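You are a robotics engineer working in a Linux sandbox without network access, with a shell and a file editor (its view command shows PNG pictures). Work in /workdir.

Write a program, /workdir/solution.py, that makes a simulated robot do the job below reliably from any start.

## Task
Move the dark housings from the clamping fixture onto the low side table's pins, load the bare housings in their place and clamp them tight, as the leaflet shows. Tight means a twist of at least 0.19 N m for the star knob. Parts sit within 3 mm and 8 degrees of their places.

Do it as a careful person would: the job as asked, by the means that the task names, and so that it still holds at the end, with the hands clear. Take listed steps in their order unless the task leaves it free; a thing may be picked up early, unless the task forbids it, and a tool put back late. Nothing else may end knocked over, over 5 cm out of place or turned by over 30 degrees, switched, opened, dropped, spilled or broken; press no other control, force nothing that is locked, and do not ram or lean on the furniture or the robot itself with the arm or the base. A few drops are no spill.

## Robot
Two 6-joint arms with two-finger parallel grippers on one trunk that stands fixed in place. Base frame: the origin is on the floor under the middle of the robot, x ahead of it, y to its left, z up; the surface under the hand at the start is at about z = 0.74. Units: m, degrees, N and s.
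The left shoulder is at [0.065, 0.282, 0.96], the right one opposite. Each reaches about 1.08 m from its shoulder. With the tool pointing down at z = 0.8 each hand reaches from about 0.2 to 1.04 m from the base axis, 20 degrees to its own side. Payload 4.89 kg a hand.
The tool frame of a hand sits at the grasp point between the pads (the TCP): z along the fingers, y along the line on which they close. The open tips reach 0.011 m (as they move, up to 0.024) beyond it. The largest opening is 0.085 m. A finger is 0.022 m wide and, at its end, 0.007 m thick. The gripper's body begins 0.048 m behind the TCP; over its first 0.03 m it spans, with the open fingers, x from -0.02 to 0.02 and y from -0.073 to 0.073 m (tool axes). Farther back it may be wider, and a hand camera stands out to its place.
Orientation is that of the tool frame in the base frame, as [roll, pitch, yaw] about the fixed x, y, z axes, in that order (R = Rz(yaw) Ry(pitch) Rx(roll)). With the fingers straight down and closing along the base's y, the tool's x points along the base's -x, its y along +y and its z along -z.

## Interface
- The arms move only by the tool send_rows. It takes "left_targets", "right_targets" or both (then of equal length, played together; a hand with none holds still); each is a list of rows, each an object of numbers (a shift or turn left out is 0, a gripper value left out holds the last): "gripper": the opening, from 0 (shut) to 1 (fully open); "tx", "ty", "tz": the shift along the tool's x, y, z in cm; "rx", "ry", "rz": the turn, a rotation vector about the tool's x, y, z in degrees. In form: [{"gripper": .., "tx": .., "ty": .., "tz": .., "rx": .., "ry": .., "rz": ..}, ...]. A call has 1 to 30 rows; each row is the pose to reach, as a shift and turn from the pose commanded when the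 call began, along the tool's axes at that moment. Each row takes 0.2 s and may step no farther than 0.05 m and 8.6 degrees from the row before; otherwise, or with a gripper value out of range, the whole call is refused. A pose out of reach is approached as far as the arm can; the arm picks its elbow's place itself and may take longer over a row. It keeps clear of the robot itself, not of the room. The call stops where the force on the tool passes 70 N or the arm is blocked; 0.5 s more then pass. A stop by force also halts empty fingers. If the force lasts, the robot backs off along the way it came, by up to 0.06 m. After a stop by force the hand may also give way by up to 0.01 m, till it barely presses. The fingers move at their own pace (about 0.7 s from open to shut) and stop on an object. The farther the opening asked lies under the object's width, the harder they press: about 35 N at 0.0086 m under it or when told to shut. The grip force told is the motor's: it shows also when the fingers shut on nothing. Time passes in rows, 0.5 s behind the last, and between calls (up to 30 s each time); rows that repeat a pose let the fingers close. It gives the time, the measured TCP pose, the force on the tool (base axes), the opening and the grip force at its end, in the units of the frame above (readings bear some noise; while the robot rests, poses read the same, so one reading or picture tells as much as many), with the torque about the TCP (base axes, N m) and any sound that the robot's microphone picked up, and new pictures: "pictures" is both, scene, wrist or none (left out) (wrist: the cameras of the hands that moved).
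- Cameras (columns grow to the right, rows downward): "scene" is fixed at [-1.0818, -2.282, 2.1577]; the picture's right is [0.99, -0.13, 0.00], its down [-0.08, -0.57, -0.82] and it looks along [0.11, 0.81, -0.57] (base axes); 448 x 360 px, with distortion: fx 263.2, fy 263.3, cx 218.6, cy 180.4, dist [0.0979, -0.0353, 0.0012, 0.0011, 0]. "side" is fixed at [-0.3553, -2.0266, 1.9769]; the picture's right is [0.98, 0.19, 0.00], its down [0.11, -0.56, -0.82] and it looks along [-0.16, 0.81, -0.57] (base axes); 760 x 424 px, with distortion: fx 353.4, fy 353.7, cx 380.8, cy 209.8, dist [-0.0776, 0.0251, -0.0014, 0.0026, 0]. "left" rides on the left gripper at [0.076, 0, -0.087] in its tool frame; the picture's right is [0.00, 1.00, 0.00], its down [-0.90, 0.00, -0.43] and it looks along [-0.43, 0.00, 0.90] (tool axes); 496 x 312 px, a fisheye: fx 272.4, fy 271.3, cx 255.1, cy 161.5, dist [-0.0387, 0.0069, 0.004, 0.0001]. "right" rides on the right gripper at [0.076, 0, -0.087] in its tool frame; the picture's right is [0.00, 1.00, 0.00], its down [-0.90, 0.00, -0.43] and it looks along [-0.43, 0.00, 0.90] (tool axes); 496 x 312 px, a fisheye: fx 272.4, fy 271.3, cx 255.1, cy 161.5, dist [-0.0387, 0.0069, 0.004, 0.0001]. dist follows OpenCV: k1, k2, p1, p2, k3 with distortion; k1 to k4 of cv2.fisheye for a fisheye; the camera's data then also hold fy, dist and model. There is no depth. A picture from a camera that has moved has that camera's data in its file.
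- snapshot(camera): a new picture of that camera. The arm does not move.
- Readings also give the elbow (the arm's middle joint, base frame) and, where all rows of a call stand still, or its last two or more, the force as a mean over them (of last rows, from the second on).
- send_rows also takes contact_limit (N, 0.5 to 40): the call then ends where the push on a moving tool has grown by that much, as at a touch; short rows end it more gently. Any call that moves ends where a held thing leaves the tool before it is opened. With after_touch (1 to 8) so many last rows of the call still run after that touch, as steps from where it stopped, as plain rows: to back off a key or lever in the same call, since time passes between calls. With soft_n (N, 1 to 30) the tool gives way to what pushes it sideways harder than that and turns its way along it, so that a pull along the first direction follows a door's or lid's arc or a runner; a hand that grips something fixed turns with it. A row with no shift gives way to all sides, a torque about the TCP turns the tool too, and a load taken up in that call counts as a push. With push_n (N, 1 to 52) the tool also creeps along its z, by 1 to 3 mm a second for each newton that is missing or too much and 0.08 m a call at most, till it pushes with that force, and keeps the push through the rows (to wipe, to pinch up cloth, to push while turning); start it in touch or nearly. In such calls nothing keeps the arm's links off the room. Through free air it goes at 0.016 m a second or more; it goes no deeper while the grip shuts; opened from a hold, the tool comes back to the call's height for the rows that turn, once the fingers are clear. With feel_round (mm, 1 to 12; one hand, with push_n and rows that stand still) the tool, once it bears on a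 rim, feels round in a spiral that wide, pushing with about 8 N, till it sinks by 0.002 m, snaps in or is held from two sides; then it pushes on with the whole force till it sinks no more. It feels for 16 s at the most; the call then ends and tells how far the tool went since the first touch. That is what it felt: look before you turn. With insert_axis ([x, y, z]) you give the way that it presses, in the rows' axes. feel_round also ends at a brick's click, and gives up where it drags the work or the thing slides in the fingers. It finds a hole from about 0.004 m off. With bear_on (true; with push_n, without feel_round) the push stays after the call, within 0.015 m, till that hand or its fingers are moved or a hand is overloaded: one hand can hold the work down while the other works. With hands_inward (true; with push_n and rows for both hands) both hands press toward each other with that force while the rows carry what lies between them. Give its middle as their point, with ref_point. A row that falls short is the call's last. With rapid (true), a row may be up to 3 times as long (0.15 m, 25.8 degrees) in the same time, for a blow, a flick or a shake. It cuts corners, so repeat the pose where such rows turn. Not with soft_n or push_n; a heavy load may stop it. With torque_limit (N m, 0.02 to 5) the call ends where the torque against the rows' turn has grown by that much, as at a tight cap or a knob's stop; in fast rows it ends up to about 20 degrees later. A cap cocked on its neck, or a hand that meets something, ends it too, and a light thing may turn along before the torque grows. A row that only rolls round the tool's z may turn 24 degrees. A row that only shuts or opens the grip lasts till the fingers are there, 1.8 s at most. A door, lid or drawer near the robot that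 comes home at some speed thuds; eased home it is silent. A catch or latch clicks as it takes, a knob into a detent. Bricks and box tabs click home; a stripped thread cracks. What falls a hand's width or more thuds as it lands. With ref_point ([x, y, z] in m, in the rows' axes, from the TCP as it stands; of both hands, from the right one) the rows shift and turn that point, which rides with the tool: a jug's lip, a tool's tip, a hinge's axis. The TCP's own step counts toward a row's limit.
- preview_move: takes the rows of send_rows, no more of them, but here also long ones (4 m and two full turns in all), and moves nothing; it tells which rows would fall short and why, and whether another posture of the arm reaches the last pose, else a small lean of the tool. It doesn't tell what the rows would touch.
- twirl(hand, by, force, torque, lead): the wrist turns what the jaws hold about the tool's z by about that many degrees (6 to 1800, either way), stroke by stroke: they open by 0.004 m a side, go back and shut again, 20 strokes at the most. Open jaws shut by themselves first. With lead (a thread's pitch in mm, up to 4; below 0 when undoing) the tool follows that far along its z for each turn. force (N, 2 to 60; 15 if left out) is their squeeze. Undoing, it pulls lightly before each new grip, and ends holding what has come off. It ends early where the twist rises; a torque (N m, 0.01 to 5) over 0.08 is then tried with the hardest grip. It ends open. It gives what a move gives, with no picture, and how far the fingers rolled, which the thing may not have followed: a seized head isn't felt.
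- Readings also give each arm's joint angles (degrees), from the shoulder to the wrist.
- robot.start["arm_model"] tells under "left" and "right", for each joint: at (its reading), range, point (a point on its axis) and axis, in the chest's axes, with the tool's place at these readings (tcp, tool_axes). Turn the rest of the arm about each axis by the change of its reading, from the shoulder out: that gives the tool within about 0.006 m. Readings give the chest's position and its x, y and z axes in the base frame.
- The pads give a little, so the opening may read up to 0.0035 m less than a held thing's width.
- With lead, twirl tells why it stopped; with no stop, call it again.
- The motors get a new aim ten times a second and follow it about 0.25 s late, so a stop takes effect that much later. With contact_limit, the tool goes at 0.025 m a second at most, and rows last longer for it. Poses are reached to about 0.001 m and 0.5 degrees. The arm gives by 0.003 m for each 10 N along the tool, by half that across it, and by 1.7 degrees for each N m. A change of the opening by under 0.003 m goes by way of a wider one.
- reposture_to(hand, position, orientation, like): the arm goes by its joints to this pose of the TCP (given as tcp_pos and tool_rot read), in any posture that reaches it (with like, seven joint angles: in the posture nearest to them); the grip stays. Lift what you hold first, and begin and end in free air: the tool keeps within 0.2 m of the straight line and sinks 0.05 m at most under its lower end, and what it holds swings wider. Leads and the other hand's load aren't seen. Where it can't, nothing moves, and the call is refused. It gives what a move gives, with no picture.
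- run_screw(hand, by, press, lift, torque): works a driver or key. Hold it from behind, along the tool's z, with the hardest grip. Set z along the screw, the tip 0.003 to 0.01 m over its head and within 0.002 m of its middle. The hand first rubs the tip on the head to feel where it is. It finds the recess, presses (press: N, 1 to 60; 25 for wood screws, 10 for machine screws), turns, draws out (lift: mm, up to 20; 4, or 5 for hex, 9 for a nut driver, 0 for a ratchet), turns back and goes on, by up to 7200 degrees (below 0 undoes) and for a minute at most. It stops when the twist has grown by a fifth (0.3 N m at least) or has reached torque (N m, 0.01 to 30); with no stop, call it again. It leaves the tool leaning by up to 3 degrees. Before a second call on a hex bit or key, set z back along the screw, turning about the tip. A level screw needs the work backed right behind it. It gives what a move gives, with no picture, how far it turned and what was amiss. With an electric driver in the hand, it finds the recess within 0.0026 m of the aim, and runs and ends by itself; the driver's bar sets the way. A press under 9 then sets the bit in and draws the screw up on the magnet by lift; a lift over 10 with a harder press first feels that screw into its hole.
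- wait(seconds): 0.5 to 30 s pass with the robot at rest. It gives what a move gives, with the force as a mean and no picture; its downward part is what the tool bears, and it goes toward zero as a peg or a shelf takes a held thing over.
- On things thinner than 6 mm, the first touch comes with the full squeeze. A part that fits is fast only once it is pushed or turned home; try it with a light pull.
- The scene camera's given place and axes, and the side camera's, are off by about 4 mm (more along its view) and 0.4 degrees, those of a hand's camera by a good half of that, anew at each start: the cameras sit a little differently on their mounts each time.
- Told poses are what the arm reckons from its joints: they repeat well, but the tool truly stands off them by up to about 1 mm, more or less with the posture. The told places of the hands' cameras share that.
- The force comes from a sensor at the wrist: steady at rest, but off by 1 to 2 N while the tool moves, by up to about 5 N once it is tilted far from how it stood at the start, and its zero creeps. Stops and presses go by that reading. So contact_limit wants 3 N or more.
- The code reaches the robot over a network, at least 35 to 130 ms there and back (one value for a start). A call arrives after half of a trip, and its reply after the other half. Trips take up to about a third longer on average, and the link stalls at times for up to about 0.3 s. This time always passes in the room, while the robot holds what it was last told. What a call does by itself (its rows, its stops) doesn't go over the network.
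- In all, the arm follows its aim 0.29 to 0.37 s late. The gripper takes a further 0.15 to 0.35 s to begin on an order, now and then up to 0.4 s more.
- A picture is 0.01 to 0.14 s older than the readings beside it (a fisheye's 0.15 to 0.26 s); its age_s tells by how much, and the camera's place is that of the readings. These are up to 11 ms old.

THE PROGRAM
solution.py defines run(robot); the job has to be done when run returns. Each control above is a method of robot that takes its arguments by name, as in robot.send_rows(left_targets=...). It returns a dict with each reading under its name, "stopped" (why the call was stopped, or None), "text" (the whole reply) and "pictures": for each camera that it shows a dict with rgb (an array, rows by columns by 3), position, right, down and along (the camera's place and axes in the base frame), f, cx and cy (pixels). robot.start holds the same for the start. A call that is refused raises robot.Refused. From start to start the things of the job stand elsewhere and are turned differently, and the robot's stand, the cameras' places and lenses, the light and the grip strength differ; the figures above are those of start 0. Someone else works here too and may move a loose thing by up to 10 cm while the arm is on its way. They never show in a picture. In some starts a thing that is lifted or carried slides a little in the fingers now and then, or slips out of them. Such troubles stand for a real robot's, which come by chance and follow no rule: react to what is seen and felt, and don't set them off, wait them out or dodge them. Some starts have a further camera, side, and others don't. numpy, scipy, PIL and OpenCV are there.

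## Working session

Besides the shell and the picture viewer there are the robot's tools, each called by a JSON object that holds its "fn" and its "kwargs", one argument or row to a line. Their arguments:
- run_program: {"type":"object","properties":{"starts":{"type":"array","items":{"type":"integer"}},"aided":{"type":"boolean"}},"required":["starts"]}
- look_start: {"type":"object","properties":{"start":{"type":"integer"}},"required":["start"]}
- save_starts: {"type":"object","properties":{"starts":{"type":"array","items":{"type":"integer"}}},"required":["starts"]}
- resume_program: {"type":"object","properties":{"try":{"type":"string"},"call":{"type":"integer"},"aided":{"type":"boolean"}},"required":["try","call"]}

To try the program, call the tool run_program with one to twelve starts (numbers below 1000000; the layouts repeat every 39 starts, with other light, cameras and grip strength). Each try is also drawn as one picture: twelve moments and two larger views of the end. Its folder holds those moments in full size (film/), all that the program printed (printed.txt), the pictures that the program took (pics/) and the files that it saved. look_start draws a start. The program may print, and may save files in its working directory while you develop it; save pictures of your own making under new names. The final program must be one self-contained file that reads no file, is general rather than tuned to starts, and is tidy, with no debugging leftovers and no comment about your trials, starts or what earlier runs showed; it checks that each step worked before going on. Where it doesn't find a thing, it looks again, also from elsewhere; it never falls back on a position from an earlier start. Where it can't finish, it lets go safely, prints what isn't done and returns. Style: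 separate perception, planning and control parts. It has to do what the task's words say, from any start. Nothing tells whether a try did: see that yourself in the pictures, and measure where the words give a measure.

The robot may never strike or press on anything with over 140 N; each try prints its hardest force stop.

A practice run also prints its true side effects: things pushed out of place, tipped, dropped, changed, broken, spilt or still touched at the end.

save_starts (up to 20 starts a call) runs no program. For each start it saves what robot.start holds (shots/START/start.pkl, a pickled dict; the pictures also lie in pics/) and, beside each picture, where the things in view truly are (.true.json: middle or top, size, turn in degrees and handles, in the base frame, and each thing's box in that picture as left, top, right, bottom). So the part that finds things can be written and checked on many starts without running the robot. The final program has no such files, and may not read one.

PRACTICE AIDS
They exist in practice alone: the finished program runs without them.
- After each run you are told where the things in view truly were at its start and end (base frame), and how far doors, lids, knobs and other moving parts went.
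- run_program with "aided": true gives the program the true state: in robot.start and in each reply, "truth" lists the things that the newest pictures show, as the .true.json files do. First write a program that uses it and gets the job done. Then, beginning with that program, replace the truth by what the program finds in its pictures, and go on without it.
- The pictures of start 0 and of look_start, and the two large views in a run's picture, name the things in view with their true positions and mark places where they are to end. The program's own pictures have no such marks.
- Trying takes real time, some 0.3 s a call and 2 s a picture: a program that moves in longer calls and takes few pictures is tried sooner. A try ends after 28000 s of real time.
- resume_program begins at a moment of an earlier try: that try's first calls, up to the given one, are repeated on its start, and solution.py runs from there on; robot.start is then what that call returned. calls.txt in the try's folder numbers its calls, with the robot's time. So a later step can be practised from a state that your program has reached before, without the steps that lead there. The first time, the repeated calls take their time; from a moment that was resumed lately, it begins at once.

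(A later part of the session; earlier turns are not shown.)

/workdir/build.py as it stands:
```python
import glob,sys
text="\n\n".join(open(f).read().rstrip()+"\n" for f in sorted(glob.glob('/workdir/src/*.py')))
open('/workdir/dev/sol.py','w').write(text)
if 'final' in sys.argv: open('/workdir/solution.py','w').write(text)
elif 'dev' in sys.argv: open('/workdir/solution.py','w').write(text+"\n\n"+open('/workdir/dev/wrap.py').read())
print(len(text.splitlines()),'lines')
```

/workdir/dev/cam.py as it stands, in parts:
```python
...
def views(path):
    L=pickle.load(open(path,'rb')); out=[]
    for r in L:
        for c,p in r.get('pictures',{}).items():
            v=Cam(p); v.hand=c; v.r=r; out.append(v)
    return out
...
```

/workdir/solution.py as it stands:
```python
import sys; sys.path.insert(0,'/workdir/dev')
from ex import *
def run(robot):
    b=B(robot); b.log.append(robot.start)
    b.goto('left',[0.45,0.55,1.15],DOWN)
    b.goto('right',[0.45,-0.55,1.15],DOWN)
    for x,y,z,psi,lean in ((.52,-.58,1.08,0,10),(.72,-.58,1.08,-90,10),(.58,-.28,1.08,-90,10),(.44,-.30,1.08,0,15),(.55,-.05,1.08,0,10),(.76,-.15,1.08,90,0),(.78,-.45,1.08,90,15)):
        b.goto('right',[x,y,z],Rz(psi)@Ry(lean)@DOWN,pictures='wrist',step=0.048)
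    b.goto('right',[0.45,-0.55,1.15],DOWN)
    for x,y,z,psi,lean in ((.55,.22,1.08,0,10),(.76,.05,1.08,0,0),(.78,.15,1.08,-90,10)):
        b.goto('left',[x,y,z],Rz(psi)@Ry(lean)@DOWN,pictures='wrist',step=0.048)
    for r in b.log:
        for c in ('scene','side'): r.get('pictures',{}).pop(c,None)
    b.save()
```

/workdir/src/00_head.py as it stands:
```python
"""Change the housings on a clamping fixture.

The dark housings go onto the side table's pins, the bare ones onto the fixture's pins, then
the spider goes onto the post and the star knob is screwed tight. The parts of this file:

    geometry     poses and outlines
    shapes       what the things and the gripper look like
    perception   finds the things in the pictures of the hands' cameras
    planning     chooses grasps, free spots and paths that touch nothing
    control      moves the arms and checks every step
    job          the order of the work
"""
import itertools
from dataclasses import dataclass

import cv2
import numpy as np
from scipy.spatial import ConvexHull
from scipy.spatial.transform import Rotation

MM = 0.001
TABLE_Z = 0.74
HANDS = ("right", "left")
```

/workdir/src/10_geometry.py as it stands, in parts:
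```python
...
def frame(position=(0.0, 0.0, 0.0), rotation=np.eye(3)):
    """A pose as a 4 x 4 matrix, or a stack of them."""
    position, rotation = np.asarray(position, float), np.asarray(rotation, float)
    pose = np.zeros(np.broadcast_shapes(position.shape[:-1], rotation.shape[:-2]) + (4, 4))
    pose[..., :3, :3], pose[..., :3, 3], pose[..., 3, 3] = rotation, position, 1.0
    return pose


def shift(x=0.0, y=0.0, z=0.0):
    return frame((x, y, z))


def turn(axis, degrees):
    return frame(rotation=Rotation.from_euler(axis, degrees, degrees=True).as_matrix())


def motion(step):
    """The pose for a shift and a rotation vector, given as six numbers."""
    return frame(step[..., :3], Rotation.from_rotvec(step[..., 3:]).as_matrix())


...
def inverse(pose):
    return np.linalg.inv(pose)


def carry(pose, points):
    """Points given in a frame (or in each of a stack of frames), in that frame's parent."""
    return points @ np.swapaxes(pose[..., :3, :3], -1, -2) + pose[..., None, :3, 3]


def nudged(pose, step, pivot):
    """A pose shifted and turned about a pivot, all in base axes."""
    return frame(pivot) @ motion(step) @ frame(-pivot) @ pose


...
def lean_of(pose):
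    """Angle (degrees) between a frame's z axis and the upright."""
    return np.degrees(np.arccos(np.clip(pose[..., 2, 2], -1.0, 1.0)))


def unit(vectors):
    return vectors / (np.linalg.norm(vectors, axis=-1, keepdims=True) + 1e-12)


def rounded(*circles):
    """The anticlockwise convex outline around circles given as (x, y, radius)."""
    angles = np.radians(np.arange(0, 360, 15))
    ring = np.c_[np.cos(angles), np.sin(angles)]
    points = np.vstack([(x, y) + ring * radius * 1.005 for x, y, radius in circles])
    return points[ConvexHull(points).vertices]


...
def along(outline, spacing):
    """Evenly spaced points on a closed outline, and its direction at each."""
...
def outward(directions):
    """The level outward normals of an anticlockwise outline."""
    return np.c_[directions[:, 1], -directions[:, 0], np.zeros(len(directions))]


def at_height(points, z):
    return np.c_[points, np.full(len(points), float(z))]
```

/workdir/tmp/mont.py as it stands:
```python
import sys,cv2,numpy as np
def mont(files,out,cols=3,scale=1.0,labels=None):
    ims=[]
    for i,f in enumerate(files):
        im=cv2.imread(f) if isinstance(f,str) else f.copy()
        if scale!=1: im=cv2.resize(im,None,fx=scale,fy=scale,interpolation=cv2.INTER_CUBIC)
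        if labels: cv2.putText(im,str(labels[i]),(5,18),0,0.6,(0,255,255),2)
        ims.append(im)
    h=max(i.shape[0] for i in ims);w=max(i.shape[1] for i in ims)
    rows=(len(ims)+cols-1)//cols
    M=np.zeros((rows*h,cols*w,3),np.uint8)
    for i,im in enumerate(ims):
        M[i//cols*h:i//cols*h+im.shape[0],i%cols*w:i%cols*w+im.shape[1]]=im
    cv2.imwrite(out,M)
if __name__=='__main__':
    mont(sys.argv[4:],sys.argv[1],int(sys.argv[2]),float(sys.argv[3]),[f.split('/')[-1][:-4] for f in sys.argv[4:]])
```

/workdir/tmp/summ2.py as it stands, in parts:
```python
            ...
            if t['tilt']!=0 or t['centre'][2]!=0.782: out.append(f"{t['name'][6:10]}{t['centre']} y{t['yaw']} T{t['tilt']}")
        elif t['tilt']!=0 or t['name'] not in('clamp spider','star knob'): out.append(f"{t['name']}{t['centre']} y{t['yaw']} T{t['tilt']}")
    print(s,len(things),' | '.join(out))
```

View /workdir/tmp/a.png

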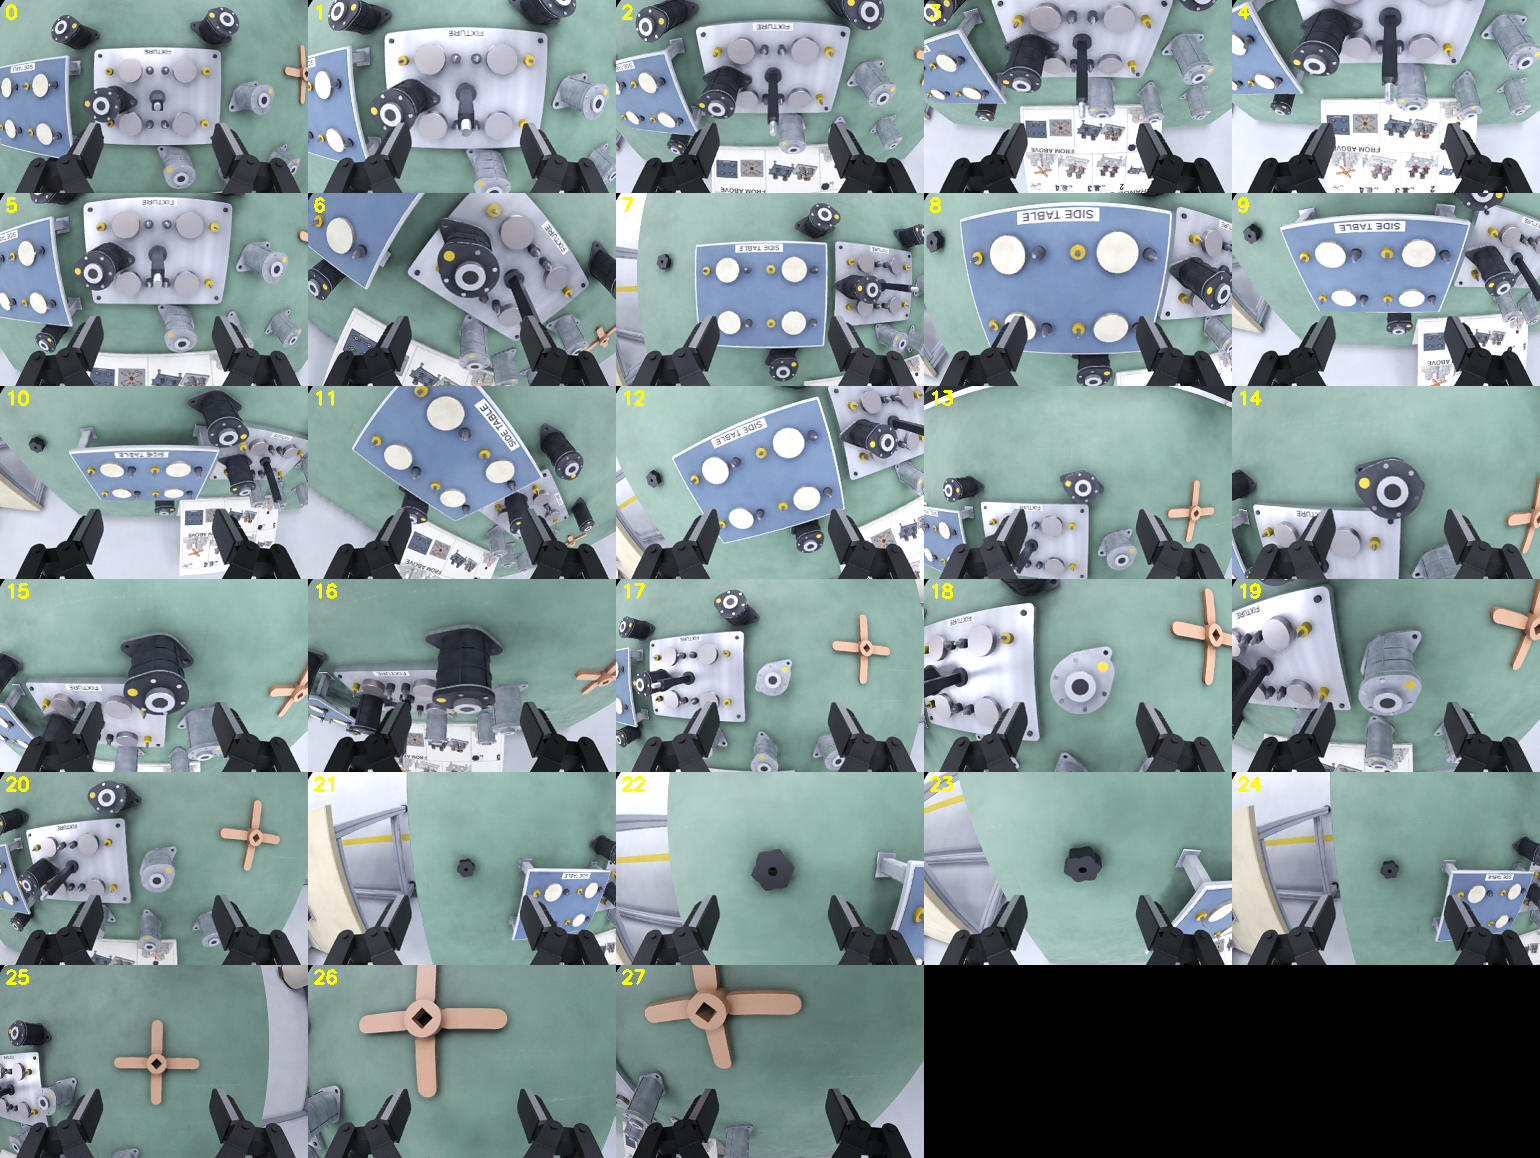

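```bash
cd /workdir && cat > src/20_shapes.py <<'E'
# ---------------------------------------------------------------------------------------------
# Shapes (dimensions in mm, each shape in its own frame with z up from its underside)
# ---------------------------------------------------------------------------------------------

GREEN, DARK, LIGHT, YELLOW, BLUE, TAN, CREAM = range(7)
UP = np.array([0.0, 0.0, 1.0])
NEAR = 20 * MM


class Shape:
    """A rigid body made of convex prisms, with the contours and colours that a camera sees."""

    def __init__(self, name, spacing, symmetry=1):
        self.name = name
        self.spacing = spacing
        self.symmetry = symmetry            # how often a full turn about z brings it onto itself
        self.solids = []                    # (face planes, lowest corner, highest corner)
        self.skin = np.zeros((0, 3))        # points spread over the surface
        self.contours = np.zeros((0, 13))   # point, direction, both faces' normals, is a crease
        self.patches = np.zeros((0, 8))     # point, normal, colour, weight
        self.seats = []                     # poses that it offers to other things

    def prism(self, outline, low, high, seen="top side bottom", place=np.eye(4)):
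        """Add a convex prism; `seen` names the edges that show in pictures."""
        corners = carry(place, np.vstack([at_height(outline, low), at_height(outline, high)]) * MM)
        planes = np.unique(ConvexHull(corners).equations.round(7), axis=0)
        self.solids.append((planes, corners.min(axis=0), corners.max(axis=0)))
        points, directions = along(outline, self.spacing)
        for name, z, face in (("top", high, UP), ("bottom", low, -UP)):
            if name in seen:
                self._contour(at_height(points, z), at_height(directions, 0), outward(directions), face, 1, place)
        count = max(1, round((high - low) / self.spacing))
        if "side" in seen:
            faces = outward(unit(np.roll(outline, -1, axis=0) - outline))
            before = np.roll(faces, 1, axis=0)
            for z in low + (np.arange(count) + 0.5) * (high - low) / count:
                self._contour(at_height(outline, z), UP, faces, before, np.sum(faces * before, 1) < 0.7, place)
        rings = [at_height(points, z) * MM for z in np.linspace(low, high, count + 1)]
        self.skin = np.vstack([self.skin, carry(place, np.vstack(rings))] + [corners] * (len(outline) < 9))

    def mark(self, outline, z):
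        """Add the contour of a hole or of a painted spot in a level face."""
        points, directions = along(outline, self.spacing)
        self._contour(at_height(points, z), at_height(directions, 0), UP, UP, 1, np.eye(4))

    def colour(self, points, normals, colour, weight):
        """Add surface points of one colour, which share a weight."""
        columns = [np.broadcast_to(normals, points.shape), np.tile((colour, weight / len(points)), (len(points), 1))]
        self.patches = np.vstack([self.patches, np.hstack([points * MM] + columns)])

    def colour_ring(self, outline, z, spacing, colour, weight, normal=UP):
        self.colour(at_height(along(outline, spacing)[0], z), normal, colour, weight)

    def colour_wall(self, outline, heights, spacing, colour, weight):
        points, directions = along(outline, spacing)
        for z in heights:
            self.colour(at_height(points, z), outward(directions), colour, weight / len(heights))

    def _contour(self, points, direction, face, other_face, crease, place):
        vectors = [np.broadcast_to(v, points.shape) @ place[:3, :3].T for v in (direction, face, other_face)]
        rows = np.c_[carry(place, points * MM), np.hstack(vectors), np.broadcast_to(crease, len(points))]
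        self.contours = np.vstack([self.contours, rows])

    @property
    def bounds(self):
        return self.skin.min(axis=0), self.skin.max(axis=0)

    @property
    def middle(self):
        return np.mean(self.bounds, axis=0)

    @property
    def radius(self):
        return np.linalg.norm(self.skin - self.middle, axis=1).max()

    def distance(self, points):
        """How far points lie outside the body (negative inside), up to NEAR."""
        nearest = np.full(len(points), NEAR)
        for planes, low, high in self.solids:
            close = np.flatnonzero(np.all((points > low - NEAR) & (points < high + NEAR), axis=1))
            depth = (points[close] @ planes[:, :3].T + planes[:, 3]).max(axis=1)
            nearest[close] = np.minimum(nearest[close], depth)
        return nearest

    def hides(self, points, eye, margin=-0.7 * MM):
        """Which points the body, grown by a margin, hides from an eye."""
        planes = np.vstack([solid[0] for solid in self.solids])
        firsts = np.cumsum([0] + [len(solid[0]) for solid in self.solids[:-1]])
        start = points @ planes[:, :3].T + planes[:, 3] - margin
        slope = planes[:, :3] @ eye + planes[:, 3] - margin - start + 1e-12
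        crossing = -start / slope
        enters = np.maximum.reduceat(np.where(slope < 0, crossing, 0.0), firsts, axis=1)
        leaves = np.minimum.reduceat(np.where(slope > 0, crossing, 1.0), firsts, axis=1)
        return np.any(np.maximum(enters, 0.0) < np.minimum(leaves, 1.0), axis=1)


def disc(x, y, radius):
    return rounded((x, y, radius))


def housing_shape(name, colour):
    """A diamond foot, a drop-shaped body and a cap with a bright boss; x points to the dot."""
    shape = Shape(name, spacing=6)
    foot = rounded((0, 0, 27), (38, 0, 9), (-38, 0, 9))
    body = rounded((-2, 0, 25), (18, 0, 11))
    shape.prism(foot, 0, 6, "top bottom")
    shape.prism(body, 6, 71, "side")
    shape.prism(rounded((-2, 0, 26), (18, 0, 12)), 71, 77, "top bottom")
    shape.prism(disc(-2, 0, 13), 77, 84, "top")
    shape.mark(disc(-2, 0, 7), 84)
    shape.mark(disc(22.4, 0, 4.5), 77)
    shape.mark(disc(38, 0, 3), 6)
    shape.mark(disc(-38, 0, 4.2), 6)
    shape.colour_wall(body, (15, 30, 45, 62), 14, colour, 10)
    shape.colour_ring(disc(-2, 0, 19), 77, 20, colour, 1.5)
    shape.colour(at_height(np.array([(x * 33, y * 9) for x in (1, -1) for y in (1, -1)]), 6), UP, colour, 1.5)
    shape.colour_ring(rounded((0, 0, 20), (30, 0, 5), (-30, 0, 5)), 0, 20, colour, 4, -UP)
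    shape.colour_ring(disc(-2, 0, 10), 84, 8, LIGHT, 1.5)
    shape.colour_ring(disc(-2, 0, 2.5), 84, 4, DARK, 1)
    shape.colour_ring(disc(22.4, 0, 1.5), 77, 4, YELLOW, 1.5)
    return shape


def spider_shape():
    """A hub with a square hole along x and y, and four arms on the diagonals."""
    shape = Shape("spider", spacing=7, symmetry=4)
    shape.prism(disc(0, 0, 18), 0, 20, "top side")
    shape.mark(box(-7, 7, -7, 7), 20)
    for x in (49.5, -49.5):
        shape.prism(rounded((x, 49.5, 10), (-x, -49.5, 10)), 0, 10, "top bottom")
        shape.colour(at_height(np.outer((-1, -0.7, -0.4, 0.4, 0.7, 1), (x, 49.5)), 10), UP, TAN, 2)
    shape.colour_ring(disc(0, 0, 13), 20, 10, TAN, 1)
    return shape


def knob_shape():
    """A six-pointed star with a point along x."""
    shape = Shape("star knob", spacing=3, symmetry=6)
    angles = np.radians(np.arange(0, 360, 30))
    star = np.c_[np.cos(angles), np.sin(angles)] * np.tile((20.0, 16.5), 6)[:, None]
    shape.prism(star[::2], 0, 20, "")
    shape.mark(star, 20)
    shape.mark(disc(0, 0, 4.2), 20)
    shape.colour_ring(disc(0, 0, 13), 20, 7, DARK, 2)
    shape.colour_wall(disc(0, 0, 17), (6, 14), 12, DARK, 2)
    shape.colour_ring(disc(0, 0, 29), 0, 15, GREEN, 2)
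    return shape


def add_seat(shape, x, y, base, top, toward, colour):
    """A round pad between a yellow-collared and a dark pin; `toward` is +1 or -1 along y."""
    shape.prism(disc(x, y, 22), base, top, "top")
    shape.colour_ring(disc(x, y, 14), top, 15, colour, 1)
    for offset, collar in ((40, YELLOW), (-36, DARK)):
        shape.prism(disc(x, y + toward * offset, 7.5), base, top - 1, "top")
        shape.prism(box(x - 3, x + 3, y + toward * offset - 3, y + toward * offset + 3), top - 1, top + 14, "")
        shape.colour_ring(disc(x, y + toward * offset, 4.5), top - 1, 5, collar, 0.5)
    shape.seats.append(shift(x * MM, (y + 2 * toward) * MM, top * MM) @ turn("z", 90 * toward))


def fixture_shape():
    shape = Shape("fixture", spacing=9, symmetry=2)
    shape.prism(box(-95, 95, -125, 125), 0, 14, "top")
    shape.colour_ring(box(-86, 86, -116, 116), 14, 40, LIGHT, 6)
    shape.colour_ring(box(-110, 110, -140, 140), 0, 45, GREEN, 5)
    for x, y in itertools.product((1, -1), repeat=2):
        add_seat(shape, 50 * x, 50 * y, 14, 26, y, LIGHT)
        shape.mark(disc(82 * x, 112 * y, 4), 14)
    shape.prism(box(-6.5, 6.5, -6.5, 6.5), 14, 120, "side")
    shape.prism(disc(0, 0, 4), 120, 144, "top")
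    return shape


def side_table_shape():
    shape = Shape("side table", spacing=9)
    shape.prism(box(-97, 97, -125, 125), 54, 62, "top")
    shape.colour_ring(box(-80, 80, -112, 112), 62, 40, BLUE, 6)
    shape.colour_ring(box(-10, 10, -100, 100), 62, 50, BLUE, 2)
    for x, y in itertools.product((1, -1), repeat=2):
        add_seat(shape, 47.75 * x, 59 * y, 62, 69, -1, CREAM)
        shape.prism(box(72 * x, 92 * x, 100 * y, 120 * y), 0, 54, "")
    return shape


def leaflet_shape():
    """A sheet that leans back on a prop, away from its lower edge along y."""
    shape = Shape("leaflet", spacing=25)
    profile = np.array([(0, 0), (193, 0), (135, 265)], float)
    shape.prism(profile, -210, 210, "top side bottom", turn("x", 90))
    height, width = np.meshgrid(np.linspace(0.08, 0.92, 6), np.linspace(-195, 195, 7))
    points = np.c_[height.ravel() * profile[2, 0], width.ravel(), height.ravel() * profile[2, 1]]
    shape.colour(points, unit(np.array([-profile[2, 1], 0, profile[2, 0]])), CREAM, 6)
    border = [(-15, y) for y in range(-200, 201, 50)] + [(x, y) for x in (10, 50) for y in (-230, 230)]
    shape.colour(at_height(np.array(border), 0), UP, GREEN, 3)
    return shape


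def finger_reach(opening):
    """How far the finger tips stand beyond the TCP at an opening."""
    return np.sqrt((57.5 * MM) ** 2 - (opening / 2 - 5.7 * MM) ** 2) - 33 * MM


def gripper_shape(opening):
    """The gripper with its camera, in the tool frame."""
    shape = Shape("gripper", spacing=11)
    half, tip = opening / 2 / MM, finger_reach(opening) / MM
    for side in (1, -1):
        shape.prism(box(-11, 11, side * half, side * (half + 7.5)), tip - 7, tip, "")
        shape.prism(box(-11, 11, side * half, side * (half + 13.5)), tip - 39, tip - 7, "")
        shape.prism(box(-20, 20, side * (half - 2), side * (half + 32)), -60, tip - 41, "")
    shape.prism(box(-20, 20, -73, 73), -100, -48, "")
    shape.prism(box(-55, -30, -30, 30), -118, -82, "")
    shape.prism(box(60, 100, -16, 16), -115, -83, "")
    shape.prism(box(-38, 38, -38, 38), -150, -90, "")
    return shape


DARK_HOUSING = housing_shape("dark housing", DARK)
BARE_HOUSING = housing_shape("bare housing", LIGHT)
SPIDER = spider_shape()
KNOB = knob_shape()
FIXTURE = fixture_shape()
SIDE_TABLE = side_table_shape()
LEAFLET = leaflet_shape()


@dataclass(eq=False)
class Thing:
    """A shape at a pose in the base frame."""
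    shape: Shape
    pose: np.ndarray

    @property
    def middle(self):
        return carry(self.pose, self.shape.middle[None])[0]

    def distance(self, points):
        return self.shape.distance(carry(inverse(self.pose), points))
E
cat > src/30_views.py <<'E'
# ---------------------------------------------------------------------------------------------
# Perception: pictures
# ---------------------------------------------------------------------------------------------

# Log ratios red/green and blue/green of each colour, relative to those of the table top.
TINTS = {GREEN: (0.0, 0.0), LIGHT: (0.17, 0.15), YELLOW: (0.27, -0.22), BLUE: (-0.02, 0.33),
         TAN: (0.40, -0.07), CREAM: (0.21, 0.05)}
DARK_BELOW = -0.25      # log brightness, relative to the table top, under which grey is dark
MASKED = 255


def tool_pose(reading, hand):
    rotation = Rotation.from_euler("xyz", reading[f"{hand}_tool_rot"], degrees=True)
    return frame(reading[f"{hand}_tcp_pos"], rotation.as_matrix())


class Camera:
    """A hand's camera, with what the pictures have told about its mount and its colours."""

    def __init__(self):
        self.mount = np.zeros(6)
        self.table_colour = np.log([105.0, 128.0, 122.0])

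    def colours_of(self, rgb):
        """The colour class of each pixel, judged against the green table top."""
        logs = np.log(cv2.GaussianBlur(rgb.astype(np.float32), (0, 0), 0.7) + 8.0)
        red, green, blue = np.moveaxis(logs, -1, 0)
        table = (green - (red + blue) / 2 > 0.07) & (green > blue - 0.03) & (green > np.maximum(red + 0.06, 4.2))
        if table.mean() > 0.03:
            self.table_colour = np.median(logs[table], axis=0)
        logs -= self.table_colour
        red, blue = logs[..., 0] - logs[..., 1], logs[..., 2] - logs[..., 1]
        misfit = [(red - tint[0]) ** 2 + (blue - tint[1]) ** 2 for tint in TINTS.values()]
        colours = np.array(list(TINTS), np.uint8)[np.argmin(misfit, axis=0)]
        brightness = logs.mean(axis=-1)
        colours[np.isin(colours, (LIGHT, CREAM)) & (brightness < DARK_BELOW)] = DARK
        colours[brightness < -0.8] = DARK
        return colours


class View:
    """One fisheye picture of a hand's camera."""

    def __init__(self, camera, reading, hand):
        picture = reading["pictures"][hand]
        axes = np.transpose([picture["right"], picture["down"], picture["along"]])
        self.camera = camera
        self.told = frame(picture["position"], Rotation.from_matrix(axes).as_matrix())
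        self.focal = np.array([picture["f"], picture["fy"]])
        self.centre = np.array([picture["cx"], picture["cy"]])
        self.lens = np.r_[picture["dist"][::-1], 1.0]
        self.rgb = np.ascontiguousarray(picture["rgb"])
        self.tool = tool_pose(reading, hand)
        self.colours = camera.colours_of(self.rgb)
        self._mask_gripper(reading[f"{hand}_gripper_width"])

    @property
    def pose(self):
        return self.told @ motion(self.camera.mount)

    def project(self, points):
        """Pixel coordinates of points in the base frame."""
        pose = self.pose
        local = (points - pose[:3, 3]) @ pose[:3, :3]
        radius = np.hypot(local[..., 0], local[..., 1]) + 1e-9
        angle = np.minimum(np.arctan2(radius, local[..., 2]), 1.5)
        scale = angle * np.polyval(self.lens, angle ** 2) / radius
        return local[..., :2] * scale[..., None] * self.focal + self.centre

    def colours_at(self, pixels):
        """Colour classes at pixel coordinates; MASKED outside the picture and on the gripper."""
        last = np.array(self.colours.shape[::-1]) - 1
        index = np.clip(np.rint(pixels), 0, last).astype(int)
        return self.colours[index[..., 1], index[..., 0]]

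    def slopes(self):
        """The picture's gradients along its columns and rows, for each colour channel."""
        smooth = cv2.GaussianBlur(self.rgb.astype(np.float32), (0, 0), 0.7)
        return [cv2.Sobel(smooth, -1, *order, scale=0.125) for order in ((1, 0), (0, 1))]

    def _mask_gripper(self, opening):
        height, width = self.colours.shape
        pixels = np.stack(np.meshgrid(np.arange(1.5, width, 4), np.arange(1.5, height, 4)), axis=-1)
        offsets = (pixels - self.centre) / self.focal
        bent = np.linalg.norm(offsets, axis=-1, keepdims=True)
        angle = bent / np.polyval(self.lens, bent ** 2)
        rays = np.concatenate([unit(offsets) * np.sin(angle), np.cos(angle)], axis=-1)
        in_tool = inverse(self.tool) @ self.pose
        gripper = gripper_shape(opening)
        gripper.solids = gripper.solids[:7]
        hidden = gripper.hides(carry(in_tool, rays.reshape(-1, 3)), in_tool[:3, 3], margin=2 * MM)
        mask = cv2.resize(hidden.reshape(rays.shape[:2]).astype(np.uint8), (width, height))
        self.colours[mask > 0] = MASKED
        self.colours[:3] = self.colours[-3:] = self.colours[:, :3] = self.colours[:, -3:] = MASKED
E
cat > dev/dbg.py <<'E'
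import sys,pickle,time; sys.path+=['/workdir/dev','/workdir/tmp']
from sol import *
import sol
from mont import mont
PAL=np.zeros((256,3),np.uint8)
for k,c in {GREEN:(60,130,60),DARK:(20,20,20),LIGHT:(190,190,190),YELLOW:(0,255,255),BLUE:(255,90,0),TAN:(40,120,255),CREAM:(200,235,255),255:(120,0,120)}.items(): PAL[k]=c
def load(path,cams=None):
    L=pickle.load(open(path,'rb')); cams=cams or {h:Camera() for h in HANDS}; V=[]
    for r in L:
        for h in HANDS:
            if h in r.get('pictures',{}):
                v=View(cams[h],r,h); v.r=r; v.hand=h; V.append(v)
    return V,cams,L
def truth(L):
    T={}
    for r in L:
        t=r.get('truth'); t=t['things'] if isinstance(t,dict) else (t or [])
        for x in t: T[(x['name'],round(x['centre'][0],2),round(x['centre'][1],2))]=x
    out=[]
    for x in T.values():
        if not any(y['name']==x['name'] and np.linalg.norm(np.subtract(y['centre'],x['centre']))<.01 for y in out): out.append(x)
    return out
E
python3 build.py && cat > tmp/t1.py <<'E'
import sys; sys.path+=['/workdir/dev']
from dbg import *
ims=[]
for s,i in ((1017,6),(1021,7),(1033,8),(1015,6),(1035,2),(1044,10)):
    t=time.time(); V,c,L=load(f'/workdir/runs/013_start{s}/log.pkl'); print(time.time()-t)
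    ims+=[V[i].rgb[...,::-1],PAL[V[i].colours]]
mont(ims,'/workdir/tmp/a.png',4,.8)
E
python3 tmp/t1.py
```

```text
453 lines
0.5738747119903564
0.5686759948730469
0.5662367343902588
0.5490224361419678
0.567798376083374
0.5844578742980957
```

View /workdir/tmp/a.png

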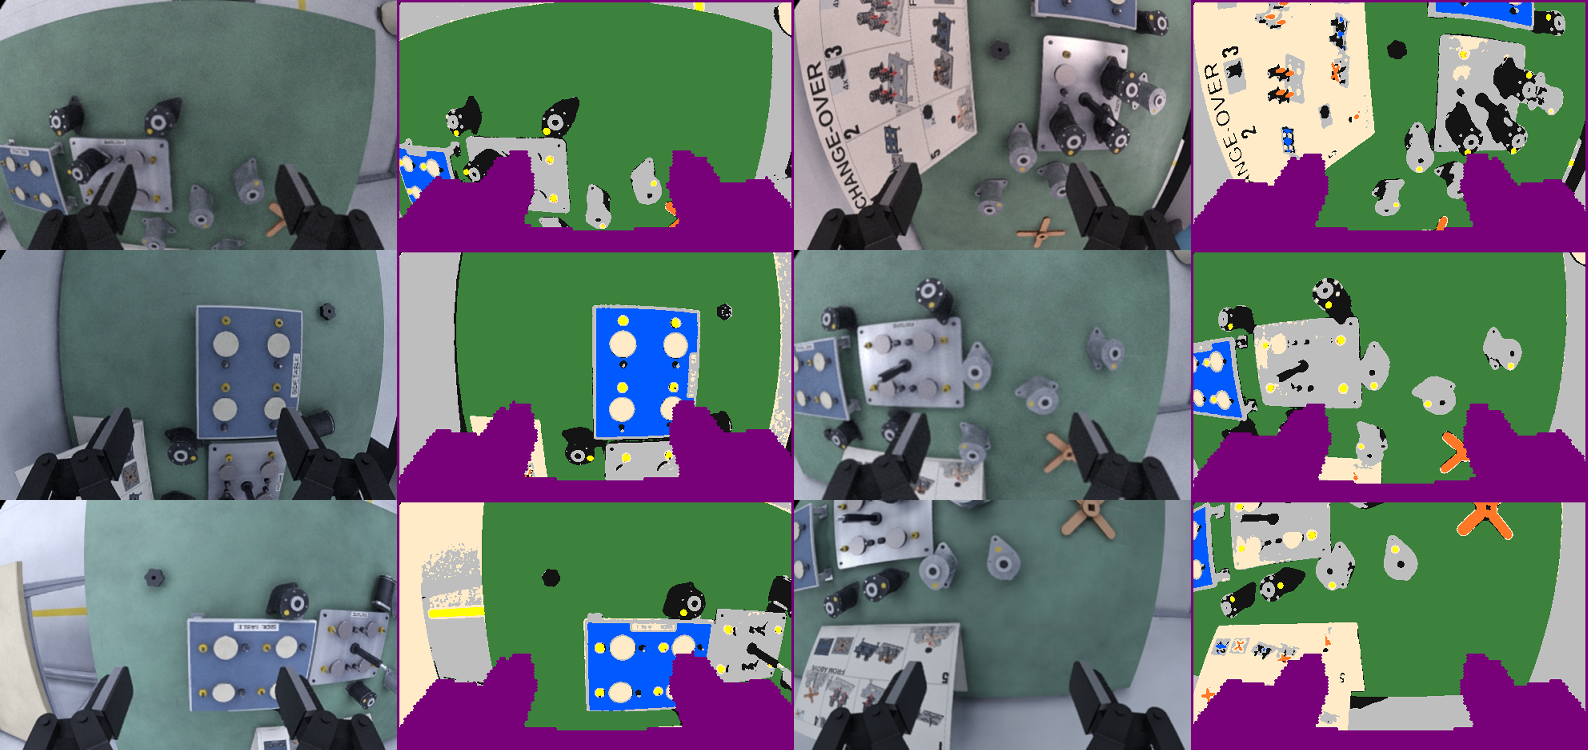

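```bash
cd /workdir && python3 - <<'E'
import re
p='src/30_views.py'; s=open(p).read()
s=s.replace("""        gripper = gripper_shape(opening)
        gripper.solids = gripper.solids[:7]
        hidden = gripper.hides(carry(in_tool, rays.reshape(-1, 3)), in_tool[:3, 3], margin=2 * MM)
""","""        hidden = finger_shape(opening).hides(carry(in_tool, rays.reshape(-1, 3)), in_tool[:3, 3], 1.5 * MM)
""").replace("MASKED = 255\n","")
open(p,'w').write(s)
p='src/20_shapes.py'; s=open(p).read()
s=s.replace("GREEN, DARK, LIGHT, YELLOW, BLUE, TAN, CREAM = range(7)","GREEN, DARK, LIGHT, YELLOW, BLUE, TAN, CREAM, MASKED = range(8)")
s=s.replace('''def gripper_shape(opening):
    """The gripper with its camera, in the tool frame."""
''','''def finger_shape(opening):
    """Both fingers with their knuckles, in the tool frame."""
''').replace('''-60, tip - 41, "")
''','''-60, tip - 41, "")
        shape.prism(box(-20, 20, side * 25, side * 73), -100, -48, "")
    return shape


def gripper_shape(opening):
    """The whole gripper with its camera, in the tool frame."""
    shape = finger_shape(opening)
''').replace('''    shape.prism(box(-20, 20, -73, 73), -100, -48, "")
''','''    shape.prism(box(-20, 20, -25, 25), -100, -48, "")
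''')
open(p,'w').write(s)
p='dev/dbg.py'; s=open(p).read(); s=s.replace('255:(120','MASKED:(120')
s+='''
def draw(v,things,scene=None,zoom=1,crop=None,res=False):
    im=cv2.resize(v.rgb[...,::-1],None,fx=zoom,fy=zoom,interpolation=cv2.INTER_CUBIC)
    for t in things:
        c=visible_contours(t,v,scene if scene is not None else things)
        if not len(c): continue
        uv=(v.project(c[:,:3])+.5)*zoom-.5
        for u in uv: cv2.circle(im,(int(u[0]*16),int(u[1]*16)),12 if zoom>1 else 6,(0,0,255),-1,cv2.LINE_AA,4)
    if crop is not None:
        u=(v.project(crop[0])*zoom).astype(int); r=crop[1]
        im=cv2.copyMakeBorder(im,r,r,r,r,cv2.BORDER_CONSTANT); u=np.clip(u,0,[496*zoom,312*zoom]); im=im[u[1]:u[1]+2*r,u[0]:u[0]+2*r]
    return im
def ps(t):
    m=t.middle; R=t.pose[:3,:3]
    return f"{t.shape.name:13s} ({m[0]:.4f} {m[1]:7.4f} {m[2]:.4f}) yaw {np.degrees(np.arctan2(R[1,0],R[0,0])):6.1f} lean {lean_of(t.pose):4.1f}"
'''
open(p,'w').write(s)
E
cat > src/32_fitting.py <<'E'
# ---------------------------------------------------------------------------------------------
# Perception: fitting shapes to pictures
# ---------------------------------------------------------------------------------------------

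def likeness_table():
    """How well a seen colour (column) bears out an expected one (row)."""
    table = np.eye(MASKED, MASKED + 1, dtype=np.float32)
    table[:, MASKED] = 0.4
    table[DARK, LIGHT] = 0.2
    table[LIGHT, [CREAM, DARK]] = 0.8, 0.3
    table[YELLOW, [CREAM, TAN]] = 0.4
    table[CREAM, [LIGHT, DARK]] = 0.3
    return table


LIKENESS = likeness_table()
MOUNT_PLAY = np.r_[[2.5 * MM] * 3, np.radians([0.35] * 3)]


def play(level, height, lean, yaw):
    """How far a pose may be off: mm sideways and in height, degrees of lean and of yaw."""
    return np.r_[np.multiply([level, level, height], MM), np.radians([lean, lean, yaw])]


def in_sight(points, view, scene):
    """Which points show in a view, hidden neither by the gripper nor by a thing of the scene."""
    shows = view.colours_at(view.project(points)) != MASKED
    eye = view.pose[:3, 3]
    rays = unit(points - eye)
    for thing in scene:
        toward = thing.middle - eye
        close = np.flatnonzero(shows & (toward @ toward - (rays @ toward) ** 2 < thing.shape.radius ** 2))
        if len(close):
            local = carry(inverse(thing.pose), np.vstack([eye, points[close]]))
            shows[close] = ~thing.shape.hides(local[1:], local[0])
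    return shows


def patch_weights(thing, view, scene):
    """How much each colour patch of a thing counts in a view."""
    patches = thing.shape.patches
    points = carry(thing.pose, patches[:, :3])
    facing = np.sum(patches[:, 3:6] @ thing.pose[:3, :3].T * unit(view.pose[:3, 3] - points), axis=1)
    return patches[:, 7] * np.maximum(facing, 0.0) * in_sight(points, view, {thing, *scene})


def best_views(thing, views, scene, count=6):
    """The views that show most of a thing."""
    worth = [patch_weights(thing, view, scene).sum() / np.linalg.norm(view.pose[:3, 3] - thing.middle)
             for view in views]
    return [views[i] for i in np.argsort(worth)[::-1][:count] if worth[i] > 0.1 * max(worth)]


def colour_fit(thing, poses, views, scene):
    """For each of some poses near a thing's own, how well the views' colours agree (0 to 1)."""
    patches = thing.shape.patches
    total, weight = np.zeros(len(poses)), 1e-6
    for view in views:
        weights = patch_weights(thing, view, scene)
        used = weights > 0
        seen = view.colours_at(view.project(carry(poses, patches[used, :3])))
        total += LIKENESS[patches[used, 6].astype(int), seen] @ weights[used]
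        weight += weights.sum()
    return total / weight


def search_colours(thing, views, scene, spread, rounds=6, tries=240):
    """Move a thing to where its colours fit best, by sampling ever closer around the best poses."""
    random = np.random.default_rng(0)
    start, pivot = thing.pose, thing.middle
    mean, cover = np.zeros(6), np.eye(6)
    for _ in range(rounds):
        steps = random.multivariate_normal(mean, cover, tries)
        fits = colour_fit(thing, nudged(start, steps * spread, pivot), views, scene)
        best = steps[np.argsort(fits - 0.002 * np.sum(steps ** 2, axis=1))[-tries // 8:]]
        mean, cover = best.mean(axis=0), 0.85 * np.cov(best.T) + 0.15 * cover
        thing.pose = nudged(start, mean * spread, pivot)


def visible_contours(thing, view, scene):
    """Points and directions, in the base frame, of the thing's contours that show in a view."""
    contours = thing.shape.contours
    sight = unit(carry(inverse(thing.pose), view.pose[None, :3, 3]) - contours[:, :3])
    one, other = np.sum(contours[:, 6:9] * sight, axis=1), np.sum(contours[:, 9:12] * sight, axis=1)
    contours = contours[np.where(contours[:, 12] > 0, np.maximum(one, other) > 0.1, one * other < 0)]
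    contours = np.c_[carry(thing.pose, contours[:, :3]), contours[:, 3:6] @ thing.pose[:3, :3].T]
    return contours[in_sight(contours[:, :3], view, {thing, *scene})]


def edge_offsets(contours, view, slopes, reach):
    """Look across each contour for the picture's edge.

    Returns the edge's offset in pixels, how clear it is (0 to 1), and how many pixels the
    contour moves toward it for each metre that its point moves along the base axes.
    """
    points, directions = contours[:, :3], contours[:, 3:]
    pixels = view.project(points)
    change = (view.project(points[:, None] + 1e-4 * np.eye(3)) - pixels[:, None]) / 1e-4
    tangent = unit(np.einsum("nk,nkc->nc", directions, change))
    normal = tangent[:, ::-1] * (1, -1)
    offsets = np.arange(-reach - 0.5, reach + 0.6, 0.5)
    line = (pixels[:, None] + normal[:, None] * offsets[:, None]).astype(np.float32)
    du, dv = (cv2.remap(slope, line, None, cv2.INTER_LINEAR) for slope in slopes)
    across, lengthwise = (np.linalg.norm(du * way[:, :1, None] + dv * way[:, 1:, None], axis=-1)
                          for way in (normal, tangent))
    before, here, after = across[:, :-2], across[:, 1:-1], across[:, 2:]
    strength = np.maximum(here - lengthwise[:, 1:-1] - 1.5, 0.0)
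    peak = (here >= before) & (here > after) & (view.colours_at(line[:, 1:-1]) != MASKED)
    clear = strength / (strength + 6.0) * peak
    best = np.arange(len(points)), np.argmax(clear * np.exp(-(offsets[1:-1] / reach) ** 2), axis=1)
    vertex = 0.25 * (before - after)[best] / np.minimum((before - 2 * here + after)[best], -1e-6)
    return offsets[1:-1][best[1]] + np.clip(vertex, -0.25, 0.25), clear[best], np.einsum("nkc,nc->nk", change, normal)


def fit_edges(plays, views, scene, reaches=(4, 3, 2, 2), cameras=()):
    """Move things until their contours lie on the pictures' edges.

    `plays` maps each thing to how far its pose may be off. The mounts of the given cameras
    are adjusted along with the things.
    """
    slot = {unknown: slice(6 * i, 6 * i + 6) for i, unknown in enumerate([*plays, *cameras])}
    stiffness = np.concatenate([*plays.values(), *[MOUNT_PLAY] * len(cameras)]) ** -2.0
    moved = np.concatenate([np.zeros(6 * len(plays)), *[camera.mount for camera in cameras]])
    for reach in reaches:
        matrix, pull = np.diag(stiffness), -stiffness * moved
        for view, thing in itertools.product(views, plays):
            contours = visible_contours(thing, view, scene)
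            if not len(contours):
                continue
            offset, clear, way = edge_offsets(contours, view, view.slopes, reach)
            rows = np.zeros((len(contours), len(moved)))
            rows[:, slot[thing]] = np.c_[way, np.cross(contours[:, :3] - thing.middle, way)]
            if view.camera in slot:
                axes, eye = view.pose[:3, :3], view.pose[:3, 3]
                rows[:, slot[view.camera]] = -np.c_[way @ axes, np.cross(contours[:, :3] - eye, way) @ axes]
            weights = clear / (1.0 + (3.0 * offset / reach) ** 2)
            matrix += rows.T * weights @ rows
            pull += rows.T @ (weights * offset)
        step = np.linalg.solve(matrix, pull)
        moved += step
        for thing in plays:
            thing.pose = nudged(thing.pose, step[slot[thing]], thing.middle)
        for camera in cameras:
            camera.mount = moved[slot[camera]].copy()


def edge_fit(thing, views, scene):
    """The share of a thing's visible contours that lie on a clear edge."""
    found, count = 0.0, 5
    for view in views:
        contours = visible_contours(thing, view, scene)
        if len(contours):
            offset, clear, _ = edge_offsets(contours, view, view.slopes, 2)
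            found += np.sum(np.minimum(2.0 * clear, 1.0) * np.exp(-(offset / 1.1) ** 2))
            count += len(contours)
    return found / count
E
python3 - <<'E'
p='/workdir/src/32_fitting.py'; s=open(p).read()
s=s.replace("def edge_offsets(contours, view, slopes, reach)","def edge_offsets(contours, view, reach)").replace("view, view.slopes, ","view, ").replace("for slope in slopes)","for slope in view.slopes)")
open(p,'w').write(s)
p='/workdir/src/30_views.py'; s=open(p).read()
a=s.index("    def slopes(self):"); b=s.index("    def _mask_gripper")
s=s[:a]+s[b:]
s=s.replace('''        self.rgb = np.ascontiguousarray(picture["rgb"])
''','').replace('''        self.colours = camera.colours_of(self.rgb)
''','''        smooth = cv2.GaussianBlur(np.array(picture["rgb"], np.float32), (0, 0), 0.7)
        self.slopes = [cv2.Sobel(smooth, -1, *order, scale=0.125) for order in ((1, 0), (0, 1))]
        self.colours = camera.colours_of(smooth)
''').replace("np.log(cv2.GaussianBlur(rgb.astype(np.float32), (0, 0), 0.7) + 8.0)","np.log(rgb + 8.0)")
open(p,'w').write(s)
p='/workdir/dev/dbg.py'; s=open(p).read()
s=s.replace("v.r=r; v.hand=h;","v.r=r; v.hand=h; v.rgb=r['pictures'][h]['rgb'];")
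open(p,'w').write(s)
p='/workdir/src/20_shapes.py'; s=open(p).read()
s=s.replace("    @property\n    def bounds(self):\n        return self.skin.min(axis=0), self.skin.max(axis=0)\n\n    @property\n    def middle(self):\n        return np.mean(self.bounds, axis=0)\n\n    @property\n","    @cached_property\n    def middle(self):\n        return (self.skin.min(axis=0) + self.skin.max(axis=0)) / 2\n\n    @cached_property\n")
open(p,'w').write(s)
p='/workdir/src/00_head.py'; s=open(p).read()
s=s.replace("from dataclasses import dataclass\n","from dataclasses import dataclass\nfrom functools import cached_property\n")
open(p,'w').write(s)
E
python3 build.py; cat > tmp/t2.py <<'E'
import sys; sys.path+=['/workdir/dev']
from dbg import *
V,c,L=load('/workdir/runs/005_start0/log.pkl')
c['right'].mount=np.load('/workdir/tmp/he0.npy'); print(c['right'].mount)
T=[Thing(FIXTURE,shift(.575,-.1,.74)),Thing(SIDE_TABLE,shift(.595,-.382,.74))]
for x in truth(L):
    print(x['name'],x['centre'],x['yaw'],x['tilt'],x['size'])
    sh={'small dark housing':DARK_HOUSING,'small bare housing':BARE_HOUSING,'clamp spider':SPIDER,'star knob':KNOB,'leaflet':LEAFLET}.get(x['name'])
    if sh is None: continue
    yaw=x['yaw']+(30 if sh is KNOB else 90 if sh is LEAFLET else 0)
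    T.append(Thing(sh,shift(*x['centre'])@turn('z',yaw)@shift(*-sh.middle)))
t=time.time()
fit_edges({t:play(3,1,.2,3) if t.shape in(FIXTURE,SIDE_TABLE,LEAFLET) else play(3,3,5,5) for t in T},V,T,(5,4,3,2,2),[c['right']])
print(time.time()-t,c['right'].mount.round(4))
for t in T:
    b=best_views(t,V,T); print(ps(t),len(b),round(colour_fit(t,t.pose[None],b,T)[0],2),round(edge_fit(t,b,T),2))
pickle.dump([(t.shape.name,t.pose) for t in T]+[c['right'].mount],open('/workdir/tmp/T0.pkl','wb'))
mont([draw(V[i],T,zoom=2) for i in (2,9,19,23)],'/workdir/tmp/a.png',2)
E
python3 tmp/t2.py
```

```text
608 lines
[-0.00047743  0.00103121 -0.00106528 -0.00469503  0.00526146  0.00010993]
small bare housing [0.74, 0.067, 0.782] -169.0 0 [0.094, 0.056, 0.084]
small dark housing [0.737, -0.34, 0.782] 125.0 0 [0.094, 0.056, 0.084]
small bare housing [0.734, 0.215, 0.782] 136.0 0 [0.094, 0.056, 0.084]
small dark housing [0.446, -0.266, 0.782] 91.0 0 [0.094, 0.056, 0.084]
small bare housing [0.707, -0.061, 0.782] -129.0 0 [0.094, 0.056, 0.084]
small dark housing [0.438, 0.011, 0.782] -105.0 0 [0.094, 0.056, 0.084]
small bare housing [0.571, 0.086, 0.782] 130.0 0 [0.094, 0.056, 0.084]
small dark housing [0.58, -0.184, 0.796] -95.0 0 [0.094, 0.056, 0.084]
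clamp spider [0.508, 0.292, 0.75] -136.0 0 [0.12, 0.12, 0.02]
star knob [0.515, -0.628, 0.75] 131.0 0 [0.04, 0.034, 0.02]
leaflet [0.911, -0.069, 0.873] -88.0 0 [0.42, 0.193, 0.265]
clamp spider [0.445, 0.238, 0.75] -136.0 0 [0.12, 0.12, 0.02]
3.4357595443725586 [-0.0004  0.001  -0.0009 -0.0046  0.0049  0.0002]
fixture       (0.5758 -0.1001 0.8120) yaw   -0.0 lean  0.1 6 0.92 0.73
side table    (0.5962 -0.3822 0.7809) yaw   -0.2 lean  0.3 6 0.94 0.65
bare housing  (0.7413  0.0670 0.7817) yaw -168.7 lean  0.6 6 0.91 0.63
dark housing  (0.7384 -0.3400 0.7816) yaw  124.1 lean  0.8 6 0.89 0.64
bare housing  (0.7351  0.2144 0.7815) yaw  136.7 lean  0.4 6 0.92 0.6
dark housing  (0.4472 -0.2661 0.7816) yaw   90.9 lean  0.6 6 0.92 0.66
bare housing  (0.7073 -0.0611 0.7817) yaw -128.2 lean  0.4 6 0.97 0.62
dark housing  (0.4396  0.0111 0.7817) yaw -105.2 lean  0.3 6 0.96 0.61
bare housing  (0.5723  0.0857 0.7818) yaw  130.0 lean  0.3 6 0.99 0.61
dark housing  (0.5810 -0.1834 0.7958) yaw  -94.7 lean  0.4 6 0.96 0.57
spider        (0.5093  0.2910 0.7498) yaw -136.4 lean  0.6 6 0.69 0.48
star knob     (0.5165 -0.6277 0.7496) yaw  160.8 lean  0.7 6 1.0 0.76
leaflet       (0.9139 -0.0695 0.8737) yaw    2.0 lean  0.1 6 0.84 0.77
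spider        (0.4452  0.2367 0.7518) yaw -135.4 lean  1.6 6 0.26 0.11
```

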